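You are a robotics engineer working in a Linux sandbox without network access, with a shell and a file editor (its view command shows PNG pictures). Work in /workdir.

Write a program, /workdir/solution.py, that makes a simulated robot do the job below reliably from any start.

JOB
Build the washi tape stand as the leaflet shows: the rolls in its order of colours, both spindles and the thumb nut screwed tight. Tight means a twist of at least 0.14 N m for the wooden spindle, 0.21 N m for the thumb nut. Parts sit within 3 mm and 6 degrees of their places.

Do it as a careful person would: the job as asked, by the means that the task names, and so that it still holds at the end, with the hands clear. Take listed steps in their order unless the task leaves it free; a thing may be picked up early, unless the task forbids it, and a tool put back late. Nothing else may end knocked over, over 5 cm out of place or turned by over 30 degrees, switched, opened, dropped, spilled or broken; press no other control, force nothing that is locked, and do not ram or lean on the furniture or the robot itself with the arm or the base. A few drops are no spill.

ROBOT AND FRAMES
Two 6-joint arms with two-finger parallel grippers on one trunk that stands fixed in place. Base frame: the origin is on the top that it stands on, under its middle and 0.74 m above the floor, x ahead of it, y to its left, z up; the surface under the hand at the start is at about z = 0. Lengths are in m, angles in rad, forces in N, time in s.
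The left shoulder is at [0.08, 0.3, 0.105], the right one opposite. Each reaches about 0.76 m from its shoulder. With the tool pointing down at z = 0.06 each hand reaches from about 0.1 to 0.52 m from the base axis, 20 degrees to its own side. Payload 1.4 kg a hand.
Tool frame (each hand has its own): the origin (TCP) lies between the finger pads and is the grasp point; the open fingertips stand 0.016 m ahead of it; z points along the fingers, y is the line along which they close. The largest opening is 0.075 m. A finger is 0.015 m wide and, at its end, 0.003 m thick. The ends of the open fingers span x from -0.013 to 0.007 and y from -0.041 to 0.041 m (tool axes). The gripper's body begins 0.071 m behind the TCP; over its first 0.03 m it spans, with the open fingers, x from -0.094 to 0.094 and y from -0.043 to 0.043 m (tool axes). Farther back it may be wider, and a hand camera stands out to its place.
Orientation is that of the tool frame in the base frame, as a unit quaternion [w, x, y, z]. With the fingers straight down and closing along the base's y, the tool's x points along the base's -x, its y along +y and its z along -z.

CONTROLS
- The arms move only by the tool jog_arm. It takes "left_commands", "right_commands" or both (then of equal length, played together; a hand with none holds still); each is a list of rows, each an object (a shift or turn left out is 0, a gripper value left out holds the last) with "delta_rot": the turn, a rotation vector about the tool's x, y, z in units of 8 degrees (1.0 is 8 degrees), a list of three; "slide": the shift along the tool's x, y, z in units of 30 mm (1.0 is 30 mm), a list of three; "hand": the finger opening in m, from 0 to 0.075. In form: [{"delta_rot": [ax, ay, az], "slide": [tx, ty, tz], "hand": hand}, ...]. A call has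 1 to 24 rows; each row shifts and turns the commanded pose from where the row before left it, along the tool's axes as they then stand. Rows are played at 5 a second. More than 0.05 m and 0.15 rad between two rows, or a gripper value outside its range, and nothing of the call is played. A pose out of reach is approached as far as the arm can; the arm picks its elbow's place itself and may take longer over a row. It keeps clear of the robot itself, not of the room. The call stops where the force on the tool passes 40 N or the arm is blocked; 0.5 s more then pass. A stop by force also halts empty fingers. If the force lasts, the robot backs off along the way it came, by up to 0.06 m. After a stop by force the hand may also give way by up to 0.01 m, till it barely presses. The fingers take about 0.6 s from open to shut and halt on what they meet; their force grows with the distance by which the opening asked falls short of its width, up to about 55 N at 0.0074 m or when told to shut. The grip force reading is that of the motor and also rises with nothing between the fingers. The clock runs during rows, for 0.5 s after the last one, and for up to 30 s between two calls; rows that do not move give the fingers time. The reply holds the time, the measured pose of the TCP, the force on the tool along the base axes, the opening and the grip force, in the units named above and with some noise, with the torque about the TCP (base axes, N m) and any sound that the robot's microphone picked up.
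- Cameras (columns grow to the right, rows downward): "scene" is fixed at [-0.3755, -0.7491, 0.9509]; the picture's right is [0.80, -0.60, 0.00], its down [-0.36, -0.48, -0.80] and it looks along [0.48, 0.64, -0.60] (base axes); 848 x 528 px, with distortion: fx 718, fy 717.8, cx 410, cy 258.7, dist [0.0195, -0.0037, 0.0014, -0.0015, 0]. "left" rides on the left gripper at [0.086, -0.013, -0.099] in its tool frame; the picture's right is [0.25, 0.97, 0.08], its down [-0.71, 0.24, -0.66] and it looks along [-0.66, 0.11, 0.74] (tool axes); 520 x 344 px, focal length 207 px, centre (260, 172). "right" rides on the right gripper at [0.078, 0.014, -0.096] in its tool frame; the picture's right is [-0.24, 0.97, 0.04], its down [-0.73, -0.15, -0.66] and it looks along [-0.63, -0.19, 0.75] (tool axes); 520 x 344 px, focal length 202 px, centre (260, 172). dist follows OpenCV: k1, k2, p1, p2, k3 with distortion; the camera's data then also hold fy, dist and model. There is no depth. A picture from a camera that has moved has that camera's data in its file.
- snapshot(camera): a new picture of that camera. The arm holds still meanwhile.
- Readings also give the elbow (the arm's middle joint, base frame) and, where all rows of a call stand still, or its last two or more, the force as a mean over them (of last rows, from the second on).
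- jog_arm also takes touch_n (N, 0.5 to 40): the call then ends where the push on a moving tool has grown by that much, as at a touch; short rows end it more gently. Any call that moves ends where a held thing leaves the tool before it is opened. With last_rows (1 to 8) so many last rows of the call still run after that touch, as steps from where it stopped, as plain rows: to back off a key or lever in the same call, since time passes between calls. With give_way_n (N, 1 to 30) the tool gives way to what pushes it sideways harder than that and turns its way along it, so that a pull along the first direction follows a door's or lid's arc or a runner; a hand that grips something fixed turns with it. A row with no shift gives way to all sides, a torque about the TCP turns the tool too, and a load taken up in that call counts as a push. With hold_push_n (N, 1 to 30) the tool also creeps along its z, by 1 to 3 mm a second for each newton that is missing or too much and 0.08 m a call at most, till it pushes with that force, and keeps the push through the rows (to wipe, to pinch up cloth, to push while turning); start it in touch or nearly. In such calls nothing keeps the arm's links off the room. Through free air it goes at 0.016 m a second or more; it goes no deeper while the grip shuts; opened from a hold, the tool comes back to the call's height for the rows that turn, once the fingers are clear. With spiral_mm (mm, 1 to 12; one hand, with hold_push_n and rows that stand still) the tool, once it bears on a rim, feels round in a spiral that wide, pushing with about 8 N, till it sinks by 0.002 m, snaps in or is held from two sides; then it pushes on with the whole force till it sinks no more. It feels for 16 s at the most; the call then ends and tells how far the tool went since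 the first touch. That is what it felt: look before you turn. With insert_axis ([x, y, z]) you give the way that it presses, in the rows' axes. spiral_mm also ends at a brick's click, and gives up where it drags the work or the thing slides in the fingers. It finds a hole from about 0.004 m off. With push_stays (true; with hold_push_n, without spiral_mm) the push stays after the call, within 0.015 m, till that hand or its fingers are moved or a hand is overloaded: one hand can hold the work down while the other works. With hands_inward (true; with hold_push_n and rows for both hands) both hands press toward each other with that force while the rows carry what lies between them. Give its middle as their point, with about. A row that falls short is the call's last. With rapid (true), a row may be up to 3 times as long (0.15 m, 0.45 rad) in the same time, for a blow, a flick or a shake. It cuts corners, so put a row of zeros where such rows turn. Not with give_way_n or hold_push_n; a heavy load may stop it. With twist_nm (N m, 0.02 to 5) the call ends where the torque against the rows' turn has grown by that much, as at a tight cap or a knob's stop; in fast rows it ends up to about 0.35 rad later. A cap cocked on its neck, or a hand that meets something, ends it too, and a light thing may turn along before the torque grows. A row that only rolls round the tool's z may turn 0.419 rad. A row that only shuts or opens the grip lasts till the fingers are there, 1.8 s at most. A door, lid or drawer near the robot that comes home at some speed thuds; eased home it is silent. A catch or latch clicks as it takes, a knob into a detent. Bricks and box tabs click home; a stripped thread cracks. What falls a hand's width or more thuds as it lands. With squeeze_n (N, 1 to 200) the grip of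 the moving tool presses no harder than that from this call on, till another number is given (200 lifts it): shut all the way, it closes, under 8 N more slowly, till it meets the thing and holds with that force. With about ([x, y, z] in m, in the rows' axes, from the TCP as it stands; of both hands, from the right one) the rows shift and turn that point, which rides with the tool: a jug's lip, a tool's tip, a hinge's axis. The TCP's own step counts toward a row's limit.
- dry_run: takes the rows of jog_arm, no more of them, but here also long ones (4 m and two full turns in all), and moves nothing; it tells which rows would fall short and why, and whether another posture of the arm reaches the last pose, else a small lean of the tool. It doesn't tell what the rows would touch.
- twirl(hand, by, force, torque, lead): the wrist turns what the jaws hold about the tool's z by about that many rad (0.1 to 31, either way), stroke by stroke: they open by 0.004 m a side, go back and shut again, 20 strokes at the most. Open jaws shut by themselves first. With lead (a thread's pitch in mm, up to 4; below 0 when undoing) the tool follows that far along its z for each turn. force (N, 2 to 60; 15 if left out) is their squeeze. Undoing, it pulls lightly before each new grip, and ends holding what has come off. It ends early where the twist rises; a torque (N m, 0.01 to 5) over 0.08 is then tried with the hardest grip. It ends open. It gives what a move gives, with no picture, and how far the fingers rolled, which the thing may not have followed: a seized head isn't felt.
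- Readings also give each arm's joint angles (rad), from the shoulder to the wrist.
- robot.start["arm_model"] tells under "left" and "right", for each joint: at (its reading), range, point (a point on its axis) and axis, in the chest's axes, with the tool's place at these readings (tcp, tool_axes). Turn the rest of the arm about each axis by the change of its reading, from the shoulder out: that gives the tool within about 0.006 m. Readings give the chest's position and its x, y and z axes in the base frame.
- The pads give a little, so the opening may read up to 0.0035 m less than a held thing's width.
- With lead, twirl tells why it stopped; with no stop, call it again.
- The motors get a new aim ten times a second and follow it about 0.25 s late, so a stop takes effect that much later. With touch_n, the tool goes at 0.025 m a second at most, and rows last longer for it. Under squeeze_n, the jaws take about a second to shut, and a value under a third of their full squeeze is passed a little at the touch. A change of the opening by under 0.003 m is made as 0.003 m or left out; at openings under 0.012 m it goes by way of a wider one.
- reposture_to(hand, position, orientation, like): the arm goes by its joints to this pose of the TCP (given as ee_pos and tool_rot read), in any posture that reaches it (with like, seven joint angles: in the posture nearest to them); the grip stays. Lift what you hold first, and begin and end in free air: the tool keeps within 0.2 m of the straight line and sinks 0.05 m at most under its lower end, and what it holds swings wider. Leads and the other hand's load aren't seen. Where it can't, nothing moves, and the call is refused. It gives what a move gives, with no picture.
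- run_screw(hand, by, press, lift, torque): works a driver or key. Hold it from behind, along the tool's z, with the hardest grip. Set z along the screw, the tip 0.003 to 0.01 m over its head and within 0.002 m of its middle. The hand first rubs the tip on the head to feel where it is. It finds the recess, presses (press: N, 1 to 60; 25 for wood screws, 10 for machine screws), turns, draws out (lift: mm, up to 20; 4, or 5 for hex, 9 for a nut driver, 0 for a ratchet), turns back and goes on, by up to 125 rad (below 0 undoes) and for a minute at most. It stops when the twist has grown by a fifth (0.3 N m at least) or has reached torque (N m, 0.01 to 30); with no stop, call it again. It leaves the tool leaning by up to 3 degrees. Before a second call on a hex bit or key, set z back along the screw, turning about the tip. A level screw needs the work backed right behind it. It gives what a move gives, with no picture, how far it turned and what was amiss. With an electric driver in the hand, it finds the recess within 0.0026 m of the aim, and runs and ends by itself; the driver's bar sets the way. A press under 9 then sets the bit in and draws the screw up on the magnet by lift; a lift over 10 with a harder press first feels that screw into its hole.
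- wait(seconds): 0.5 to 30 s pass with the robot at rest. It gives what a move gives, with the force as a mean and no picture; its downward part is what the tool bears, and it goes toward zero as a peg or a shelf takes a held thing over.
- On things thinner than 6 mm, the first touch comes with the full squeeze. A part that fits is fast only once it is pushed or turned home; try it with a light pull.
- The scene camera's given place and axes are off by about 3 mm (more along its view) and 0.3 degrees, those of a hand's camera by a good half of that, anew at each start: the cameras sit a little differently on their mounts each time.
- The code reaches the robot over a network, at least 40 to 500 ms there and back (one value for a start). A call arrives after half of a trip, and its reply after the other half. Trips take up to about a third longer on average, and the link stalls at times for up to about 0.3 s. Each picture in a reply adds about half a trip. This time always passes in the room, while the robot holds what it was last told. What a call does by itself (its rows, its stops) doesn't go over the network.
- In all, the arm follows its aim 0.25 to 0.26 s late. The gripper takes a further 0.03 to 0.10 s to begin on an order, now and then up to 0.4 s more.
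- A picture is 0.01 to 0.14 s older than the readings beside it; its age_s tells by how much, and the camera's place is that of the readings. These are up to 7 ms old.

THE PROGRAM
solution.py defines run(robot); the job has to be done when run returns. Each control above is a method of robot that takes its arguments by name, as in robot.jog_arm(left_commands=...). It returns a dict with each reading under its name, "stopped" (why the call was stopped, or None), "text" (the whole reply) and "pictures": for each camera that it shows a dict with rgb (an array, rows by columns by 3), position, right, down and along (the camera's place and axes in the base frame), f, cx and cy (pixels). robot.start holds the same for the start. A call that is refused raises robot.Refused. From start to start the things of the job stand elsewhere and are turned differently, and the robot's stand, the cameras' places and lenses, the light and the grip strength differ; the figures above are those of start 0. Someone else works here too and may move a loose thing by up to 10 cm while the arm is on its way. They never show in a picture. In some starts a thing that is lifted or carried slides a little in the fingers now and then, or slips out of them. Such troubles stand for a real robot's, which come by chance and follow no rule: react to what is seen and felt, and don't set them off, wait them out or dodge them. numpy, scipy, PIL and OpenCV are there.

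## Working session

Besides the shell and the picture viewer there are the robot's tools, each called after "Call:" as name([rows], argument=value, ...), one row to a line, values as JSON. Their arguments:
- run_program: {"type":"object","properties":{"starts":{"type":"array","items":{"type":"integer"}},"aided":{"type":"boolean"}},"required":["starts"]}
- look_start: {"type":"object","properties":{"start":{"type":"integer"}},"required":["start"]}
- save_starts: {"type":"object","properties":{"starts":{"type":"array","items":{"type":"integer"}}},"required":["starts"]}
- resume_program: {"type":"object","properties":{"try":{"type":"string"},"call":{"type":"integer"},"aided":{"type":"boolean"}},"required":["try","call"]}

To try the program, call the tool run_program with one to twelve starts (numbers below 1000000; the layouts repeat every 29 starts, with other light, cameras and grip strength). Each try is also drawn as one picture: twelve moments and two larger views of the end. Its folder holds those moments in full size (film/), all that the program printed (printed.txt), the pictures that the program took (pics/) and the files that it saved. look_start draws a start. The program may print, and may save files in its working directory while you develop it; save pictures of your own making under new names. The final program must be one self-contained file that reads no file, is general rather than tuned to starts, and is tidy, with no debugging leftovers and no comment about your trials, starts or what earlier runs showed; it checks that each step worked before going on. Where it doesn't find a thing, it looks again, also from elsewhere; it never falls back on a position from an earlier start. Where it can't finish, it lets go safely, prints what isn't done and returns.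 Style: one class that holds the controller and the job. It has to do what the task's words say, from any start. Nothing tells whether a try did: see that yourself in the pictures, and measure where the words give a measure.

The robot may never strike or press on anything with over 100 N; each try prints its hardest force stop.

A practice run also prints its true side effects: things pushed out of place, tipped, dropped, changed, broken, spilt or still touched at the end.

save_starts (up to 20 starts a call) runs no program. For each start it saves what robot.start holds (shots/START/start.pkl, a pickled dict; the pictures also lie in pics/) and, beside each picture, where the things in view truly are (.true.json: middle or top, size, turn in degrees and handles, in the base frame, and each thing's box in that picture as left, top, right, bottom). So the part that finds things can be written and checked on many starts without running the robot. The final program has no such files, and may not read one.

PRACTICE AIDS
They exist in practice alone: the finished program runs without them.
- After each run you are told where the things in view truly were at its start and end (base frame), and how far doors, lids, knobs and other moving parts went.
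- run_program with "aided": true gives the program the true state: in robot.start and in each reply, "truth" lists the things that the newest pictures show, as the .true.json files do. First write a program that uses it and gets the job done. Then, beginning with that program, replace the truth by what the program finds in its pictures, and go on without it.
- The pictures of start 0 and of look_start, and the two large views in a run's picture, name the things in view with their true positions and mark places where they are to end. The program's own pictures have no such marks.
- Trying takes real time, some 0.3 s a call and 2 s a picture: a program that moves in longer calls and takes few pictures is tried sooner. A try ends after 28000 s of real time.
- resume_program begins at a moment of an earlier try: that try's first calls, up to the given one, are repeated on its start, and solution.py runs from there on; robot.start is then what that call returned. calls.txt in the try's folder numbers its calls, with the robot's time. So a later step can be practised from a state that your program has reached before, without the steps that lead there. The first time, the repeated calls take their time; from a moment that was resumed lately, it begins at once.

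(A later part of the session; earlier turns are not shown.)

```bash
cd /workdir && cat src/c_see.py src/d_find.py
```

```text
    # ---------------------------------------------------------------- seeing

    def _make_view(self, camera, picture):
        """A picture with its camera, in colours that make the table a neutral grey of brightness 1."""
        arm = self.arms.get(camera)
        p, R = self._forward(arm, arm.q)[:2] if arm else self._frame(None)
        axes = Rotation.from_matrix(np.c_[picture["right"], picture["down"], picture["along"]]).as_matrix()
        view = Record(arm=arm, mount_p=(picture["position"] - p) @ R, mount_R=R.T @ axes, dist=picture.get("dist"),
                      focal=np.array([picture["f"], picture.get("fy", picture["f"])]),
                      centre=np.array([picture["cx"], picture["cy"]]) - 0.5, figures={}, scores={},
                      posture=arm and (arm.q, arm.play), gap=arm and arm.gap, limbs=self._limbs(),
                      image=cv2.GaussianBlur(np.float32(picture["rgb"]) ** GAMMA, (0, 0), 0.6) ** (1 / GAMMA))
        self._place_camera(view)
        pixels = np.mgrid[0:view.image.shape[1]:6, 0:view.image.shape[0]:6].reshape(2, -1).T
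        spots = cast(view, pixels, 0)
        on_table = (np.abs(spots[:, :2] - [0.22, 0.05]) < [0.22, 0.33]).all(1)
        on_table[on_table] = ~self._behind_robot(view, spots[on_table])
        colours = view.image[pixels[:, 1], pixels[:, 0]]
        if camera in self.table_colour:
            balanced = colours / self.table_colour[camera]
            on_table &= np.abs(chroma(balanced)) < 0.25 * balanced.mean(1)
        if on_table.sum() > 400 or camera not in self.table_colour:
            colours = colours[on_table] if on_table.sum() > 50 else colours
            self.table_colour[camera] = np.median(colours[colours.sum(1) >= np.percentile(colours.sum(1), 40)], 0)
        view.image /= self.table_colour[camera]
        view.tints = chroma(view.image)
        view.glare = cv2.GaussianBlur(np.float32(picture["rgb"].max(2) > 244), (0, 0), 0.8)
        return view

    def _limbs(self):
        """Points along the trunk and the arms."""
        lines = [(0.05 * UP, np.array([-0.2, 0, 0.6]))]
        for arm in self.arms.values():
            p, _, points = self._forward(arm, arm.q)[:3]
            lines += zip(points, [*points[1:], p])
        return np.concatenate([np.linspace(a, b, int(length(b - a) / 0.03) + 1) for a, b in lines])

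    def _describe_camera(self, arm):
        """A hand's camera in its tool frame, with a mask of where in its picture the open fingers leave it clear."""
        camera = self._make_view(arm.name, self.robot.start["pictures"][arm.name])
        camera.p, camera.R, camera.gap = camera.mount_p, camera.mount_R, FULL_OPENING
        pixels = np.mgrid[0:camera.image.shape[1]:4, 0:camera.image.shape[0]:4].T
        rays = np.dstack([(pixels - camera.centre) / camera.focal, np.ones(pixels.shape[:2])]) @ camera.R.T
        clear = in_frame(camera, pixels) & ~self._behind_robot(camera, camera.p + rays.reshape(-1, 3)).reshape(rays.shape[:2])
        clear = cv2.resize(cv2.erode(np.float32(clear), np.ones((9, 9))), None, fx=4, fy=4)
        return Record(p=camera.p, R=camera.R, dist=None, focal=camera.focal, centre=camera.centre, clear=clear)

    def _snapshot(self, camera):
        return self._make_view(camera, self.robot.snapshot(camera=camera)["pictures"][camera])

    @staticmethod
    def _figure(view, colour):
        """The picture in three channels: its brightness, how much it has of a colour, and where glare hides that."""
        if colour not in view.figures:
            brightness = view.image ** GAMMA @ np.float32([0.23, 0.48, 0.09])
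            tint = (view.tints * np.exp(-1j * np.radians(HUES.get(colour, 0)))).real
            view.figures = {colour: np.float32(np.dstack([brightness, tint, view.glare]))}
        return view.figures[colour]

    @staticmethod
    def _behind_robot(view, points):
        if view.arm is None:
            return (length(np.cross(view.limbs - view.p, unit(points - view.p)[:, None])) < 0.05).any(1)
        rays = (points - view.p) @ view.R @ view.mount_R.T
        steps = np.arange(0.06, 0.2, 0.003)
        way = view.mount_p + unit(rays)[:, None] * steps[:, None]
        return (inside_gripper(way, view.gap, 0.002) & (steps < length(rays)[:, None])).any(1)

    def _hidden(self, view, points, bodies):
        """Which points are hidden by the robot or by some parts, each given as (shape, p, R, margin)."""
        hidden = ~in_frame(view, project(view, points)) | ((points - view.p) @ view.R[:, 2] < 0.03)
        hidden[~hidden] = self._behind_robot(view, points[~hidden])
        rays, distances = unit(view.p - points), length(view.p - points)
        steps = np.r_[0.0015:0.02:0.0015, 0.02:min(distances.max(), 0.26):0.004]
        for body, p, R, margin in bodies:
            middle = p + R @ body.middle - points
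            near = ~hidden & (length(middle) ** 2 - np.maximum(np.sum(middle * rays, 1), 0) ** 2 < (body.size + 0.002) ** 2)
            if near.any():
                way = points[near, None] + rays[near, None] * np.minimum(steps, distances[near, None])[..., None]
                gaps = distance_to(body.solids, (way - p) @ R)
                hidden[near] = (gaps < np.minimum(0.1 * steps - 0.0006, margin)).any(1)
        return hidden

    def _bodies(self, without=None):
        return [(part.shape, *self._frame(part), 0.001) for part in self._known_parts()
                if without is None or (part is not without and part.carrier is not without)]

    def _outline(self, view, part, p, R):
        """The edge samples that a view would show of a part at a pose, or None if they are too few to go by."""
        edges = part.shape.edges
        facing = np.einsum("nij,nj->ni", edges[:, 2:4], (view.p - p) @ R - edges[:, 0]) > 0
        silhouette = facing[:, 0] != facing[:, 1]
        shown = silhouette | (facing[:, 0] & edges[:, 4].any(1))
        edges, silhouette = edges[shown] @ R.T, silhouette[shown]
        points = edges[:, 0] + p
        pixels = project(view, points)
        stretch = project(view, points + edges[:, 1]) - pixels
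        outward = np.where(silhouette[:, None], edges[:, 2] + edges[:, 3], edges[:, 4])
        silhouette |= length(edges[:, 4]) > 1.5
        normals = unit(stretch[:, ::-1] * [1, -1])
        normals *= np.sign(np.sum(normals * (project(view, points + 1e-4 * outward) - pixels), 1))[:, None]
        weights = np.minimum(length(stretch) / 2.5, 1) * np.where(silhouette, 1, 0.6)
        riders = [(other.shape, p + R @ other.p, R @ other.R, 0.001)
                  for other in self.parts if other.carrier is part and other.p is not None]
        free = ~self._hidden(view, points, self._bodies(part) + riders + [(part.shape, p, R, -0.0004)])
        extent, share = weights[free].sum(), weights[free].sum() / (weights.sum() + 1e-9)
        if share < 0.25 or extent < 9:
            return None
        return Record(points=(points[free] - p) @ R, pixels=pixels[free], normals=normals[free], weights=weights[free],
                      silhouette=silhouette[free], extent=extent, share=share)

    @staticmethod
    def _contrast(part, outline, step):
        """How much a step in the figure, from inside to outside, looks like the edge expected at each sample."""
        light, tint = step[..., 0], np.maximum(step[..., 1], 0.3 * step[..., 2] - 0.003)
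        return np.where(outline.silhouette, np.minimum(np.hypot(light, tint), 5 * tint) if part.colour else -light,
                        np.abs(light) if part.colour == "brass" else light)

    def _best_shift(self, figure, part, outline, covariance):
        """The shift in the picture, within its covariance, that puts most of an outline on edges."""
        reach = int(min(3 * np.sqrt(np.linalg.eigvalsh(covariance)[1]), 50))
        if reach < 2:
            return np.zeros(2)
        shifts = np.mgrid[-reach:reach + 1, -reach:reach + 1].reshape(2, -1).T
        oddness = np.sum(shifts @ np.linalg.inv(covariance + np.eye(2)) * shifts, 1)
        shifts, oddness = shifts[oddness < 10], oddness[oddness < 10]
        pixels = outline.pixels + shifts[:, None]
        step = sample(figure, pixels - outline.normals) - sample(figure, pixels + outline.normals)
        merit = np.tanh(np.maximum(self._contrast(part, outline, step), 0) / 0.2) @ outline.weights / outline.extent
        return shifts[np.argmax(merit - 0.01 * oddness)]

    def _find_edges(self, figure, part, outline, reach):
        """For each sample of an outline, how far along its normal the clearest edge lies, and its contrast."""
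        offsets = np.arange(-reach - 1.25, reach + 1.3, 0.5)
        profile = sample(figure, outline.pixels + outline.normals * offsets[:, None, None])
        drops, offsets = self._contrast(part, outline, profile[:-3] - profile[3:]).T, offsets[:-3] + 0.75
        peaks = (drops[:, 1:-1] >= drops[:, :-2]) & (drops[:, 1:-1] > drops[:, 2:])
        merit = peaks * np.minimum(drops[:, 1:-1], 0.25) * np.exp(-0.7 * (offsets[1:-1] / reach) ** 2)
        best, rows = merit.argmax(1) + 1, np.arange(len(drops))
        before, top, after = drops[rows, best - 1], drops[rows, best], drops[rows, best + 1]
        between = np.clip(0.25 * (after - before) / np.maximum(2 * top - before - after, 1e-6), -0.25, 0.25)
        return offsets[best] + between, np.where(merit.max(1) > 0, top, 0)

    def _fit(self, view, part, p, R, doubt, hue_slack=0):
        """Fit a part's outline to a view, from a pose that is known with the covariance `doubt`.

        Gives None if too little of the part is in sight. Else it gives the fitted pose, the share of the outline that
        lies on edges of the part's colour (score), and the measurement in information form.
        """
        outline = self._outline(view, part, p, R)
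        if outline is None:
            return None
        figure = self._figure(view, part.colour)
        centre = pixel_motion(view, p + outline.points.mean(0, keepdims=True) @ R.T, p)[0]
        spread = centre @ doubt @ centre.T
        shift = self._best_shift(figure, part, outline, spread)
        change = doubt @ centre.T @ np.linalg.solve(spread + 0.1 * np.eye(2), shift)
        if length(shift) > 1.5:
            outline = self._outline(view, part, p + change[:3], spin(change[3:]) @ R)
            if outline is None:
                return None
        for reach in (3.0, 2.0, 1.5):
            points = p + change[:3] + outline.points @ (spin(change[3:]) @ R).T
            outline.pixels = project(view, points)
            offsets, drops = self._find_edges(figure, part, outline, reach)
            found = drops > max(0.04, 0.2 * np.median(drops))
            slopes = np.einsum("ni,nij->nj", outline.normals, pixel_motion(view, points, p + change[:3]))
            targets = offsets + slopes @ change
            # More unknowns take up what many edges may have in common: a small shift, a swelling, a change of size.
            size = np.sum((outline.pixels - outline.pixels.mean(0)) * outline.normals, 1)
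            slopes = np.c_[slopes, 0.15 * outline.normals, 0.25 * outline.silhouette, 0.25 * ~outline.silhouette, 0.03 * size]
            misfit = offsets
            for _ in range(3):
                weights = outline.weights * found / (1 + (misfit / (0.3 * reach)) ** 2) / 0.35 ** 2
                full, pulls = slopes.T * weights @ slopes, slopes.T @ (weights * targets)
                common = np.linalg.inv(full[6:, 6:] + np.eye(5))
                information = full[:6, :6] - full[:6, 6:] @ common @ full[6:, :6]
                pull = pulls[:6] - full[:6, 6:] @ common @ pulls[6:]
                change = doubt @ np.linalg.solve(np.eye(6) + information @ doubt, pull)
                shared = common @ (pulls[6:] - full[6:, :6] @ change)
                misfit = targets - slopes @ np.r_[change, np.clip(shared, -2.5, 2.5)]
        good = found & (np.abs(misfit) < 0.8)
        # Brass has no edge where it mirrors the black fingers or the base.
        dim = ~good & (sample(figure, outline.pixels[None])[0, :, 0] < 0.1)
        excused = 0.6 * outline.weights @ dim if part.colour == "brass" and part.carrier else 0
        score = outline.weights @ good / (outline.extent - excused)
        inside = (outline.pixels - 1.5 * outline.normals)[good & outline.silhouette]
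        if not len(inside) or not self._has_colour(view, part, inside, hue_slack):
            score = 0.0
        return Record(p=p + change[:3], R=spin(change[3:]) @ R, score=score, share=outline.share,
                      extent=outline.extent, information=information, pull=pull,
                      dbg=(outline, good), #D
                      )

    @staticmethod
    def _has_colour(view, part, pixels, slack):
        colours = sample(view.image, pixels[None])[sample(view.glare, pixels[None]) < 0.2]
        if len(colours) < 0.1 * len(pixels):
            return part.colour in ("brass", "wood")
        tints = chroma(colours)
        saturation = np.median(np.abs(tints) / (colours.max(1) + 0.05))
        if part.colour is None:
            return saturation < 0.2
        rivals = [hue_error(tints.mean(), colour) for layer in ROLL_LAYERS for colour in layer if part.kind == "roll"]
        tolerance = min(rivals + [14 if part.colour == "wood" else 25]) + slack
        return hue_error(tints.mean(), part.colour) <= tolerance and saturation > 0.1

    def _track(self, view, part, search=True):
        """Look for a part where it should be, and learn from it. The view keeps how well it matched."""
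        p, R = self._frame(part)
        motion = self._relative_motion(view, part, p)
        fit = self._fit(view, part, p, R, motion @ self.covariance @ motion.T, hue_slack=9)
        if fit is None:
            return
        view.scores[part.name] = fit.score
        if search and fit.score < MATCH and fit.share > 0.5 and self._catch_up(view, part):
            self._track(view, part, search=False)
        elif fit.score >= MATCH:
            part.misses = 0
            self._learn(motion, fit.information, fit.pull)
            self._place_camera(view)
        elif fit.score < MISMATCH and fit.share > 0.8 and unit(view.p - p)[2] > 0.35:
            part.misses += 1

    def _catch_up(self, view, part):
        """Tell whether a view shows that a part on the table has been pushed or turned a little, and follow it."""
        if part.carrier:
            return False
        doubt = self._resting_doubt(part.kind, part.R, 0.006, 0.06)
        turns = np.linspace(-0.3, 0.3, 7) if doubt[5, 5] > doubt[4, 4] else [0.0]
        fits = [self._fit(view, part, part.p, about("z", turn) @ part.R, doubt) for turn in turns]
        fits = [fit for fit in fits if fit and fit.score > 0.8 and fit.share > 0.5 and fit.extent > 35]
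        if fits:
            fit = max(fits, key=lambda each: each.score)
            self.say('caught up', part.name, (fit.p - part.p) * 1e3, rotation_vector(fit.R @ part.R.T)[2] * 57.3, view.scores[part.name], fit.score) #D
            part.p, part.R = fit.p, fit.R
            self.covariance[part.slot, part.slot] += doubt
        return bool(fits)

    @staticmethod
    def _in_sight(view, p):
        return in_frame(view, project(view, p), -40) and length(p - view.p) / view.focal[0] < 0.003

    def _study(self, view, last=()):
        """Track the known parts in a view: the nearest ones first, and those whose place is in question last."""
        in_sight = []
        for part in self._known_parts():
            p = self._frame(part)[0]
            if self._in_sight(view, p) and (length(view.p - p) < 0.3 or unit(view.p - p)[2] > 0.2):
                in_sight.append((any(part is other for other in last), length(p - view.p), len(in_sight), part))
        for *_, part in sorted(in_sight):
            self._track(view, part)
        return view


    # ---------------------------------------------------------------- finding parts

    def _patches(self, view, part):
        """The patches on the table that have a part's colour and about its size, as their middle pixel and heading."""
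        brightness, tint = view.image @ np.full(3, 1 / 3, np.float32), self._figure(view, part.colour)[..., 1]
        if part.colour:
            saturation = tint / (brightness + 0.2) * (tint > 0.93 * np.abs(view.tints))
            masks = [saturation > 0.12, saturation > 0.25]
        else:
            masks = [brightness < level for level in (0.35, 0.5, 0.62, 0.75)]
        unknown = np.ones(brightness.shape, np.uint8)
        for body, p, R, _ in self._bodies() if part.colour else []:
            if self._in_sight(view, p) and length(p - view.p) > 0.12:
                cv2.fillConvexPoly(unknown, cv2.convexHull(np.int32(project(view, p + body.edges[:, 0] @ R.T) + 0.5)), 0)
        if part.colour:
            masks.append(masks[0] & cv2.erode(unknown, np.ones((3, 3))))
        for mask in masks:
            mask = cv2.morphologyEx(np.uint8(mask), cv2.MORPH_CLOSE if part.colour else cv2.MORPH_OPEN, np.ones((3, 3)))
            for contour in cv2.findContours(mask, cv2.RETR_LIST, cv2.CHAIN_APPROX_NONE)[0]:
                if len(contour) > 24 and cv2.contourArea(contour, True) < -50:
                    (x, y), sides, angle = cv2.minAreaRect(np.float32(cast(view, contour[:, 0], 0.01)[:, :2]))
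                    size = max(sides) / (2 * part.shape.size)
                    if 0.5 < size < 2.2 and (TABLE[0, 0, :2] < (x, y)).all() and (TABLE[-1, -1, :2] > (x, y)).all():
                        yield np.array(cv2.minAreaRect(contour)[0]), np.radians(angle + 90 * (sides[1] > sides[0]))

    @staticmethod
    def _ways_to_rest(part, direction):
        """How a part may rest with its length in a direction: its orientation and the height of its middle."""
        ways = [(about("z", direction), part.shape.middle[2])]
        if part.kind in ("spindle", "tube"):
            ways += [(about("z", direction) @ about("y", way * np.pi / 2), GRIPS[part.kind].width / 2) for way in (1, -1)]
        return ways

    def _is_taken(self, point, part):
        """Whether another part or a leaflet is known to be at a point."""
        for other in self._known_parts():
            p, R = self._frame(other)
            local = (point - p) @ R
            if other is not part and min(distance_to(other.shape.solids, local), length(local - other.shape.middle) - 0.01) < 0.006:
                return True
        return self.bare.any() and point[0] > np.interp(point[1], TABLE[0, :, 1], self.wall) + 0.005

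    def _evidence(self, part, p, R, views):
        """How strongly some views speak for a part resting at a pose; negative where they speak against it."""
        doubt = self._resting_doubt(part.kind, R, 0.002, 0.04)
        fits = [self._fit(view, part, p, R, doubt) for view in views if self._in_sight(view, p)]
        return sum(max(fit.score - 0.55, -0.4) * fit.share * min(fit.extent / 50, 1) for fit in fits if fit)

    def _find(self, part, views, needed):
        """Search views for a part that rests anywhere on the table. Tells whether there was the evidence needed."""
        part.p, part.carrier, part.misses = None, None, 0
        candidates = []
        for view in views:
            for pixel, direction in self._patches(view, part):
                for R, height in self._ways_to_rest(part, direction):
                    middle = cast(view, pixel, height)
                    p = middle - R @ part.shape.middle
                    repeats = sum(length(fit.p - p) < 0.012 for _, fit, _ in candidates)
                    if repeats < 4 and not self._is_taken(middle * [1, 1, 0] + 0.005 * UP, part):
                        fit = self._fit(view, part, p, R, self._resting_doubt(part.kind, R, 0.004, 0.12))
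                        if fit and fit.score > 0.65 and fit.share > 0.6:
                            candidates.append((self._evidence(part, fit.p, fit.R, views), fit, view))
        evidence, fit, view = max(candidates, key=lambda candidate: candidate[0], default=(0, None, None))
        self.debug = candidates #D
        if len(views) > 1: self.say('find', part.name, len(views), evidence, fit and fit.p * 1e3, fit and fit.R[:, 2]) #D
        if evidence < needed:
            return False
        self._rest(part, fit.p, fit.R, 0.05, 0.3)
        with self._recalled(view):
            self._learn(self._relative_motion(view, part, part.p), fit.information, np.zeros(6))
        self.covariance[part.slot, part.slot] += self._resting_doubt(part.kind, part.R, 0.001, 0.02)
        return True

    @contextmanager
    def _recalled(self, view):
        """For a while, take an arm to be as it was when its camera took a view."""
        arm = view.arm or self.left
        present = arm.q, arm.play
        arm.q, arm.play = view.posture or present
        yield
        arm.q, arm.play = present

    def _read_label(self, views):
        """Turn the base's frame so that its label faces -y. Tells whether the views show on which side that is."""
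        p, R = self._frame(self.base)
        along = np.linspace(-0.07, 0.07, 57)
        on_label, off_label = np.abs(along) < LABEL_HALF - 0.003, np.abs(along) > LABEL_HALF + 0.005
        vote = 0.0
        for view in views:
            side = np.sign((view.p - p) @ R[:, 1])
            points = p + np.c_[along, 0 * along + side * (PLATE_HALF[1] + 0.0005), 0 * along + 0.0105] @ R.T
            shown = ~self._hidden(view, points, self._bodies(self.base))
            if min(shown[on_label].sum(), shown[off_label].sum()) > 8:
                brightness = sample(view.image, project(view, points)[None])[0].mean(1)
                contrast = np.median(brightness[shown & on_label]) - np.median(brightness[shown & off_label])
                ray = view.p - points.mean(0)
                height = 0.012 * view.focal[0] * abs(ray @ R[:, 1]) / (ray @ ray)
                vote += side * np.clip(height - 2.5, 0, 3) * np.clip(contrast / 0.07 - 1, -1, 2)
        if vote > 0:
            self.base.R = R @ about("z", np.pi)
        self.say('label', vote, np.degrees(heading(self.base.R[:, 0]))) #D
        return abs(vote) > 4

    def _map_table(self, views):
        """Find where the table is bare but for the kit, and from that where the leaflets stand."""
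        seen, plain = np.zeros((2, *TABLE.shape[:2]))
        for view in views:
            pixels = project(view, TABLE)
            weight = (unit(view.p - TABLE)[..., 2] > 0.45) * in_frame(view, pixels) * view.focal[0] / length(TABLE - view.p)
            if view.arm:
                weight *= sample(self.cameras[view.arm.name].clear, pixels)
            else:
                weight *= [~self._behind_robot(view, row) for row in TABLE]
            smooth = cv2.GaussianBlur(view.image, (0, 0), 0.8)
            brightness = smooth.mean(2)
            rough = cv2.morphologyEx(brightness, cv2.MORPH_GRADIENT, np.ones((5, 5))) > 0.11 * brightness
            odd = rough | (np.abs(chroma(smooth)) > 0.09 * brightness) | (brightness < 0.5)
            seen += weight
            plain += weight * sample(np.float32(~odd), pixels)
        bare = (plain > 0.5 * seen) | (self._room(TABLE) < 0.014)
        bare = cv2.morphologyEx(np.uint8(bare), cv2.MORPH_OPEN, cv2.getStructuringElement(cv2.MORPH_ELLIPSE, (7, 7)))
        regions = cv2.connectedComponents(bare)[1]
        self.bare = regions == np.bincount(regions[(self._room(TABLE) < 0.01) & (bare > 0)], minlength=1).argmax()
        far = TABLE[:, 0, 0] > NEAREST_WALL
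        open_ahead = cv2.morphologyEx(np.uint8(self.bare), cv2.MORPH_CLOSE, np.ones((9, 9)))[far]
        y = TABLE[0, :, 1]
        on_table = cv2.erode(np.uint8(self.bare.sum(0) > 20), np.ones(19)).ravel() > 0
        self.wall = np.interp(y, y[on_table], NEAREST_WALL + CELL * np.cumprod(open_ahead, 0).sum(0)[on_table])

    def _room(self, points, without=None):
        """How far points on the table are from the nearest part."""
        return np.min([distance_to(body.solids, (points + 0.007 * UP - p) @ R) for body, p, R, _ in self._bodies(without)], 0)
```

```bash
cd /workdir && tail -n 62 src/a_head.py; echo ------; head -n 22 src/b_ctrl.py
```

```text
    balls = [(-0.044, 0, z, 0.05) for z in (-0.12, -0.16, -0.2)]
    balls += [(0.084 + u, -0.014 * side + y, -0.104 + u, 0.02) for u in (-0.03, -0.01, 0.01) for y in (-0.012, 0.012)]
    balls += [(x, y, -0.064, 0.009) for x in np.linspace(-0.088, 0.004, 9) for y in np.linspace(-0.039, 0.039, 8)]
    for z in (FINGERTIP, 0.008, 0, -0.009, -0.018, -0.027, -0.036, -0.045, -0.054):
        thickness, flare = min(0.003 + 0.37 * (FINGERTIP - z), 0.026), 0.005 + 1.22 * (FINGERTIP - z)
        across = gap / 2 + np.linspace(0, thickness, 2 + (thickness > 0.012))
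        balls += [(x, y, z, 0.04 * (FINGERTIP - z)) for x in np.linspace(-flare, 0.006, int(flare / 0.009) + 2)
                  for y in np.r_[across, -across]]
    return np.array(balls)


def project(view, points):
    """The pixels (column, row) at which a view shows points."""
    local = (points - view.p) @ view.R
    flat = local[..., :2] / np.maximum(local[..., 2:], 1e-3)
    if view.dist is not None:
        k1, k2, p1, p2, k3 = view.dist
        x, y = flat[..., 0], flat[..., 1]
        r2 = np.minimum(x * x + y * y, 2.0)
        gain = 1 + r2 * (k1 + r2 * (k2 + r2 * k3))
        flat = np.stack([x * gain + 2 * p1 * x * y + p2 * (r2 + 2 * x * x),
                         y * gain + p1 * (r2 + 2 * y * y) + 2 * p2 * x * y], -1)
    return flat * view.focal + view.centre


def cast(view, pixels, height):
    """Where the rays through pixels meet a level plane."""
    flat = (pixels - view.centre) / view.focal
    for _ in range(1 if view.dist is None else 3):
        rays = np.concatenate([flat, np.ones_like(flat[..., :1])], -1) @ view.R.T
        flat = flat + (pixels - project(view, view.p + rays)) / view.focal
    return view.p + rays * (height - view.p[2]) / np.minimum(rays[..., 2:], -0.02)


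def pixel_motion(view, points, origin):
    """How the pixels of points move as their body shifts, and turns about `origin` (n x 2 x 6)."""
    local = (points - view.p) @ view.R
    depth = np.maximum(local[:, 2], 1e-3)[:, None, None]
    shift = (view.R.T[:2] - local[:, :2, None] / depth * view.R.T[2]) * view.focal[:, None] / depth
    return np.concatenate([shift, np.cross((points - origin)[:, None], shift)], -1)


def in_frame(view, pixels, margin=3):
    return ((pixels > margin) & (pixels < np.array(view.image.shape[1::-1]) - 1 - margin)).all(-1)


def sample(image, pixels):
    """An image's values at a two-dimensional array of pixels."""
    return cv2.remap(image, np.clip(pixels, -9, 9999).astype(np.float32), None, cv2.INTER_LINEAR,
                     borderMode=cv2.BORDER_REPLICATE)


def chroma(colours):
    """Colours as complex numbers whose angle is the hue; grey is zero."""
    return colours @ np.exp(2j * np.pi / 3 * np.arange(3)).astype(np.complex64)


def hue_error(tints, colour):
    """How many degrees the hues of some chroma values lie from a named colour."""
    return np.abs(np.degrees(np.angle(tints * np.exp(-1j * np.radians(HUES[colour])))))


------
class StandBuilder:
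    """The robot's controller, its picture of the table, and the job."""

    def __init__(self, robot):
        self.robot = robot
        self.arms = {name: self._make_arm(name, k) for k, name in enumerate(("left", "right"))}
        self.left, self.right = self.arms.values()
        self.busy = self.left
        self.scene_slot = slice(2 * len(ARM_SPREAD), 2 * len(ARM_SPREAD) + 6)
        self.parts = []
        self.base = self._make_part("base", "base", None, None)
        studs, tube_top = (-STUD_OFFSET, STUD_OFFSET), PLATE_TOP + TUBE_LENGTH
        self.rolls = [self._make_part(f"{colour} roll", "roll", colour,
                                      seat(x, PLATE_TOP + k * ROLL_HEIGHT, PLATE_TOP + SPINDLE_LENGTH, 0.001, 0.075))
                      for k, layer in enumerate(ROLL_LAYERS) for colour, x in zip(layer, studs)]
        bar = self._make_part("keeper bar", "bar", "wood", seat(0, tube_top, ROD_TOP, 0.0005, 0.086))
        spindles = [self._make_part(f"{side} spindle", "spindle", "wood",
                                    seat(x, PLATE_TOP, STUD_TOP, 0.0004, twist=SPINDLE_TWIST))
                    for side, x in zip(("left", "right"), studs)]
        tube = self._make_part("brass tube", "tube", "brass", seat(0, PLATE_TOP, ROD_TOP, 0.0005, 0.087))
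        nut = self._make_part("thumb nut", "nut", "brass",
                              seat(0, tube_top + BAR_HEIGHT, ROD_TOP, 0.0004, twist=NUT_TWIST))
```

```bash
cd /workdir && cat src/e_move.py src/f_survey.py
```

```text
    # ---------------------------------------------------------------- moving

    def _clearance(self, arm, q, gap, spare=(), load=None):
        """For rows of joint angles, how far the hand and its load keep from the table, from the known things, from the
        robot's body, and from what may lie where the table is not known to be bare."""
        balls = gripper_hull(gap, arm.side)
        if load:
            points = load.shape.edges[::len(load.shape.edges) // 60 | 1, 0] @ load.R.T + load.p
            balls = np.r_[balls, np.c_[points, np.zeros(len(points))]]
        p, R, joints = self._true_arm(arm, q)[:3]
        forearm = np.linspace(joints[:, 2], joints[:, 3], 7, axis=1)
        points = np.concatenate([p[:, None] + balls[:, :3] @ R.transpose(0, 2, 1), forearm], 1)
        radii = np.r_[balls[:, 3], np.full(7, 0.03)]
        wall = np.interp(points[..., 1], TABLE[0, :, 1], self.wall)
        nearest = (wall - points[..., 0]) * np.cos(0.47) + points[..., 2] * np.sin(0.47)
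        near, body = points[..., 0] < 0.22, np.full(nearest.shape, np.inf)
        body[near] = distance_to([*self.fixtures, solid(0.05, 0.4, 0.065, at=arm.origin[:2] * [1, -1])], points[near])
        for part in self._known_parts():
            if part is not load and not any(part is other for other in spare):
                origin, axes = self._frame(part)
                near = length(points - origin - axes @ part.shape.middle) < part.shape.size + radii + 0.025
                nearest[near] = np.minimum(nearest[near], distance_to(part.shape.solids, (points[near] - origin) @ axes))
        height = points[..., 2] - radii
        return np.array([height - self.floor, np.minimum(nearest - radii, 0.025), body - radii - BODY_MARGIN,
                         np.where(self._is_bare(points), np.inf, height - CLUTTER_HEIGHT)]).min(2)

    def _is_bare(self, points):
        cells = np.clip(np.round((points - TABLE[0, 0])[..., :2] / CELL).astype(int), 0, np.array(self.bare.shape) - 1)
        return self.bare[cells[..., 0], cells[..., 1]]

    def _raised(self, arm, q, rise):
        """A posture above another, with the tool leaning outward where the wrist can bend no farther."""
        p, R = self._forward(arm, q)[:2]
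        radial = (p - arm.origin) * [1, 1, 0]
        inward = unit(radial) * np.clip(4 * (length(radial) - 0.25), -0.3, 1)
        return np.clip(self._inverse(arm, p + rise * (UP - inward), R), *(arm.limits + [0.03, -0.03]).T) if rise else q

    def _route(self, arm, start, goal, gap):
        """The lowest way between two postures that keeps clear of things, and by how much it does."""
        ends = self._forward(arm, np.array([start, goal]))[0]
        tight = np.minimum(self._clearance(arm, np.array([start, goal]), gap, load=arm.held), 0)[:, None] - 0.001
        best = None
        rises = (0, 0.03, 0.07, 0.12, 0.18)
        for up, down in sorted(((a, b) for a in rises for b in rises), key=sum):
            path = [start, self._raised(arm, start, up), self._raised(arm, goal, down), goal]
            way = np.concatenate([np.linspace(a, b, int(np.abs(b - a) @ [16, 16, 12, 8, 8, 4]) + 2)[1:]
                                  for a, b in zip(path, path[1:])])
            wanted = np.minimum((tight + 0.2 * length(self._forward(arm, way)[0][:, None] - ends)).min(2), 0.02)
            margin = (self._clearance(arm, way, gap, load=arm.held) - wanted).min()
            if best is None or margin > best[1] + 0.002:
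                best = [q for q, last in zip(path[1:], path) if q is not last], margin
            if best[1] > -0.002:
                break
        return best

    def _travel(self, arm, goal, opening=None):
        opening = None if arm.held else opening
        gap = arm.gap if opening is None else max(opening, arm.gap)
        if self._leeway(arm, goal) < -0.15:
            raise RuntimeError("a pose is out of reach")
        path, margin = self._route(arm, arm.q, goal, gap)
        if margin < -0.004: self.say('tight route', margin * 1e3) #D
        self._follow(arm, path, opening)

    def _admits(self, arm, p, R):
        """Whether the robot lets its tool come down to a pose that may be near its own body."""
        for q in self._joints_for(arm, p + np.outer([0, 0.04, 0.02], UP), R):
            if self._clearance(arm, q[None], FULL_OPENING)[2, 0] < 0.03:
                self._make_way_for(arm)
                rows = self._rows(arm, [*np.linspace(arm.q, self._raised(arm, q, 0.07), 8), q])
                if "last pose" in self.robot.dry_run(**{f"{arm.name}_commands": rows})["text"]:
                    return False
        return True

    def _glide(self, arm, p, R, **options):
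        """Take the tool to a pose along a straight line."""
        start, axes = self._tool(arm)
        turn = rotation_vector(R @ axes.T)
        shares = np.linspace(0, 1, int(length(p - start) / 0.015) + 2)[1:, None]
        self._trace(arm, start + shares * (p - start), spin(shares * turn) @ axes, **options)

    def _trace(self, arm, p, R, **options):
        """Take the tool through some poses."""
        path = self._joints_for(arm, p, R)
        if self._leeway(arm, path).min() < -0.25:
            raise RuntimeError("a pose is out of reach")
        self._follow(arm, np.clip(path, *arm.limits.T), **options)

    def _rise(self, arm, height, **options):
        p, R = self._tool(arm)
        self._glide(arm, p + height * UP, R, **options)

    def _withdraw(self, arm):
        """Take a hand straight up from among the things, as far as the arm can."""
        p, R = self._tool(arm)
        heights = np.linspace(0, max(ABOVE_ALL + 0.005 - p[2], 0.01), 8)[1:]
        in_reach = self._leeway(arm, self._joints_for(arm, p + np.outer(heights, UP), R)) > -0.15
        if in_reach.any():
            self._rise(arm, heights[in_reach].max())

    def _nudge(self, arm, point, shift, tolerance=(0.0003, 0.0008, 0.0003), **options):
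        """Shift a point that rides with the tool a little, sideways, up and outward each by one joint alone.

        Every move has some scatter, but a joint that need not move stays put by its friction. Tells whether any had to.
        """
        points, axes = self._true_arm(arm, arm.q)[2:]
        joints = [0, 1, 3]
        effects = np.cross(axes, point - points)[joints]
        turns = np.linalg.solve(effects.T, shift)
        q = arm.q.copy()
        q[joints] += turns * (np.abs(turns) * length(effects) > tolerance)
        if (q == arm.q).all():
            return False
        self._follow(arm, [q], **options)
        return True

    def _settle(self, arm, p, tolerance):
        """Nudge the tool to a place that it has nearly reached."""
        for _ in range(4):
            tool = self._tool(arm)[0]
            if tolerance[0] > 0.001 and length(p - tool) > 0.003: self.say('settle', _, (p - tool) * 1e3) #D
            if not self._nudge(arm, tool, p - tool, tolerance):
                break

    def _grip(self, arm, opening, **options):
        self._jog(arm, [{"hand": float(opening)}], **options)

    # ---------------------------------------------------------------- grasping

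    @staticmethod
    def _holds(part, shifts=(0.0,)):
        """A part's poses in the tool frame when it is pinched at each tilt, and at some shifts from its middle."""
        R = (about("y", np.tile(TILTS, len(shifts))) @ TOOL_DOWN).transpose(0, 2, 1)
        return PINCH - GRIPS[part.kind].height * R[..., 2] - np.repeat(shifts, len(TILTS))[:, None] * R[..., 0], R

    def _reaches(self, arm, part, holds, p, R, rises):
        """How an arm can have a part at a pose, and at some heights above it.

        For each hold (None: the present one) and each turn about the part's own axis it gives the tool's pose and a
        cost, which is infinite where the arm cannot reach or would run into something. After setbacks, chance has a
        say in it.
        """
        holds = holds or (part.p[None], part.R[None])
        turns = about("z", np.arange(0, 6.28, np.pi if part.kind == "bar" else TURN_STEP))
        tool_R = R @ turns @ holds[1].transpose(0, 2, 1)[:, None]
        tool_p = p - (tool_R @ holds[0][:, None, :, None])[..., 0]
        q = self._joints_for(arm, tool_p + np.array(rises)[:, None, None, None] * UP, tool_R)
        leeway = np.minimum(self._leeway(arm, q), q[..., 2] - arm.crook - LEAST_BEND).min(0)
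        cost = np.full(leeway.shape, np.inf)
        ok = (leeway > 0.03) & (tool_R[..., 2, 2] < -0.3) & (np.abs(tool_R[..., 2, 1]) < 0.14)
        if ok.any():
            floor, room, body, clutter = self._clearance(arm, q[0][ok], GRIPS[part.kind].width + 0.014, spare=[part])
            cost[ok] = (np.where((floor > -0.001) & (room > 0.001) & (body > -BODY_MARGIN), 0, np.inf)
                        + 0.004 / (np.abs(room) + 0.001) + 50 * np.maximum(0.01 - body, 0)
                        + 0.02 / leeway[ok] + 4 * (1 + tool_R[ok][:, 2, 2]) + 0.1 * np.abs(q[0][ok][:, 5])
                        - 20 * np.minimum(clutter, 0) + 0.5 * self.setbacks * self.random.random(len(room)))
        return Record(p=tool_p, R=tool_R, cost=cost)

    def _tool_for(self, arm, p, R, like):
        """The tool pose that puts the held part at a pose, turned about the part's axis to be nearest to `like`."""
        part = arm.held
        x = R.T @ like @ part.R[:, 0]
        turn = np.round(heading(x) / np.pi) * np.pi if part.kind == "bar" else heading(x)
        tool_R = R @ about("z", turn) @ part.R.T
        return p - tool_R @ part.p, tool_R

    @staticmethod
    def _feels(arm, part):
        """Whether the jaws are as far apart as a part is wide."""
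        return -0.006 < arm.gap - GRIPS[part.kind].width < 0.002

    def _seize(self, arm, part, squeeze=None):
        self._grip(arm, 0, squeeze_n=squeeze or GRIPS[part.kind].squeeze)
        if not self._feels(arm, part):
            self.say('gap', arm.gap) #D
            raise RuntimeError(f"the jaws missed the {part.name}")

    def _centre_in_jaws(self, part):
        """Tell the filter that the jaws have a part squarely between them."""
        lever = GRIPS[part.kind].height * part.R[:, 2]
        lines = [part.R[:, 2], part.R[:, 0]][:2 if part.kind == "bar" else 1]
        across = np.eye(3)[1]
        slopes = np.array([np.r_[across, np.cross(lever, across)]] + [np.r_[0, 0, 0, np.cross(line, across)] for line in lines])
        errors = np.array([part.p + lever] + lines)[:, 1]
        weights = np.array([0.0003, 0.006, 0.006][:len(errors)]) ** -2
        self._learn(slopes @ np.eye(len(self.covariance))[part.slot], np.diag(weights), -weights * errors)

    def _let_go(self, arm):
        part, arm.held = arm.held, None
        self._hand_over(part, None)
        self._grip(arm, GRIPS[part.kind].width + 0.013)

    # ---------------------------------------------------------------- looking round

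    def _park(self, arm):
        """Fold an arm away to its own side."""
        turn = about("z", arm.side * 1.1)
        goal = self._inverse(arm, arm.origin + turn @ [0.2, 0, 0.13], turn @ about("y", -0.4) @ TOOL_DOWN)
        if np.abs(goal - arm.q).max() > 0.1:
            self._travel(arm, goal, FULL_OPENING)

    def _vantages(self, arm, points, count, facing):
        """Some postures high above the things from which, taken together, the hand's camera sees points well."""
        azimuth, reach, height, tilt, lean, roll = self.random.uniform(
            [-1.5, 0.17, 0.16, 0, -0.3, -2], [1.5, 0.45, 0.27, 0.7, 0.3, 2], (2500, 6)).T
        turn = about("z", azimuth)
        q = self._joints_for(arm, arm.origin * [1, 1, 0] + reach[:, None] * turn[..., 0] + height[:, None] * UP,
                             turn @ about("y", -tilt) @ about("x", lean) @ about("z", roll) @ TOOL_DOWN)
        q = q[self._leeway(arm, q) > 0.05]
        q = q[self._clearance(arm, q, FULL_OPENING, load=arm.held).min(0) > 0.024]
        camera = self.cameras[arm.name]
        p, R = self._true_arm(arm, q)[:2]
        local = (points - p[:, None]) @ R
        rays = (local - camera.p) @ R.transpose(0, 2, 1)
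        merit = sample(camera.clear, project(camera, local)) * np.clip(-2 * np.sum(unit(rays) * facing, -1) - 0.6, 0, 1)
        merit *= (0.3 / length(rays)) ** 2
        chosen = []
        for _ in range(count):
            chosen.append(np.argmin(np.exp(-1.5 * (merit + merit[chosen].sum(0))).sum(1)
                                    + sum(1e3 * (np.abs(q - q[k]).max(1) < 0.4) for k in chosen)))
        return sorted(q[chosen], key=lambda angles: (angles[5] > 0, angles[0] * np.sign(angles[5])))

    def _make_way_for(self, arm):
        self._park(self.right if arm is self.left else self.left)
        self.busy = arm

    def _look_at(self, arm, points, count, facing=UP):
        """Look at some points from a number of places, and give the views one by one."""
        self._make_way_for(arm)
        for q in self._vantages(arm, points, count, facing):
            self._travel(arm, q, FULL_OPENING)
            yield self._study(self._snapshot(arm.name))

    def _look_everywhere(self):
        area = TABLE[12:-28:10, 15:-10:10].reshape(-1, 3)
        area = area[distance_to(self.fixtures, area + 0.01 * UP) > 0.01]
        for arm in self.arms.values():
            self._park(arm)
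        yield self._study(self._snapshot("scene"))
        yield from self._look_at(self.right, area[area[:, 1] < 0.15], 4)
        yield from self._look_at(self.left, area[area[:, 1] > -0.15], 8)

    def _survey(self):
        """Find all parts, the table's free places and the front of the base. The rolls serve to calibrate the arms."""
        if self.bare.any(): return #D
        views = []
        for needed in (0.55, 0.45, 0.3):
            for view in self._look_everywhere():
                views.append(view)
                for roll in self.rolls:
                    if roll.p is None or roll.misses > 1:
                        self._find(roll, [view], 0.2)
            for view in views:
                with self._recalled(view):
                    self._place_camera(view)
            for part in self.parts:
                if part.p is None or self._evidence(part, part.p, part.R, views) < needed:
                    self._find(part, views, needed)
            missing = [part.name for part in self.parts if part.p is None]
            if not missing:
                break
        else:
            raise RuntimeError("not found: " + ", ".join(missing))
        self._map_table(views)
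        self.floor = 0.0
        self.covariance *= 2
        # From here on the left arm's foot fixes the table frame, so that the map stays true.
        foot = [OFFSET.start, STAND.start, STAND.start + 1, STAND.stop - 1]
        self._learn(np.eye(len(self.covariance))[foot], 1e7 * np.eye(len(foot)), np.zeros(len(foot)))
        self._find_front(views)

    def _find_front(self, views):
        for _ in range(5):
            if self._read_label(views):
                return
            sides = np.outer([1, -1], self.base.R[:, 1])
            views = views + list(self._look_at(self.busy, self.base.p + PLATE_HALF[1] * sides, 2, sides))
        raise RuntimeError("the label on the base cannot be seen")

    def _find_on_seat(self, part, views):
        """Whether some views show a part on its seat."""
        if part is self.base or self.base.p is None:
            return False
        heights = part.seat.z + THREAD_LENGTH * np.array([0, 0.5, 1] if part.seat.twist else [0])
        evidence = [self._evidence(part, *self._over(part, height), views) for height in heights]
        if max(evidence) > 0.4:
            self._seat(part, heights[np.argmax(evidence)])
        return max(evidence) > 0.4

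    def _find_again(self, part):
        """Look for a part that is not where it was: first round its last place, then all over the table."""
        searches = [(self._look_everywhere(), 0.55), (self._look_everywhere(), 0.35)]
        last, mounted = None if part.p is None else self._frame(part)[0], part.carrier is self.base
        if last is not None:
            around = last * [1, 1, 0] + np.mgrid[-2:3, -2:3, 0:1].reshape(3, -1).T * 0.045
            searches.insert(0, (self._look_at(self.busy, around, 4), 0.5))
        part.p, self.floor, views = None, ABOVE_ALL, []
        try:
            for search, needed in searches:
                views += search
                if self._find_on_seat(part, views) or self._find(part, views, needed):
                    break
        finally:
            part.misses, self.floor = 0, 0.0
        if part.p is None:
            if not mounted:
                raise RuntimeError(f"the {part.name} cannot be found")
            self._seat(part, part.seat.z)
        if last is not None and length(self._frame(part)[0] - last) < 0.004:
            self.false_alarms.add(part.name)
        if part is self.base:
            self._find_front(views)

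    def _find_missing(self, needed):
        """Look for the loose parts, and for the one that is needed now, if they have been missed."""
        for part in self.parts:
            if (part.carrier is None or part is needed) and (part.p is None or part.misses > 1):
                self._find_again(part)

    def _is_gone(self, part, scores, needed=MISMATCH):
        """Whether a look has missed a part, unless that has proved wrong before in this step."""
        return scores.get(part.name, 1) < needed and part.name not in self.false_alarms

    def _look(self, arm, *last):
        """Take a picture with a hand's camera as it stands, allowing for things having been nudged."""
        for part in self._known_parts():
            if part.carrier is None:
                self._add_doubt(part, [0.0002, 0.0002, 0, 0, 0, 0.002 * (part.kind in ("base", "bar"))])
        view = self._study(self._snapshot(arm.name), last)
        self.said(view, arm) #D
        return view.scores
```

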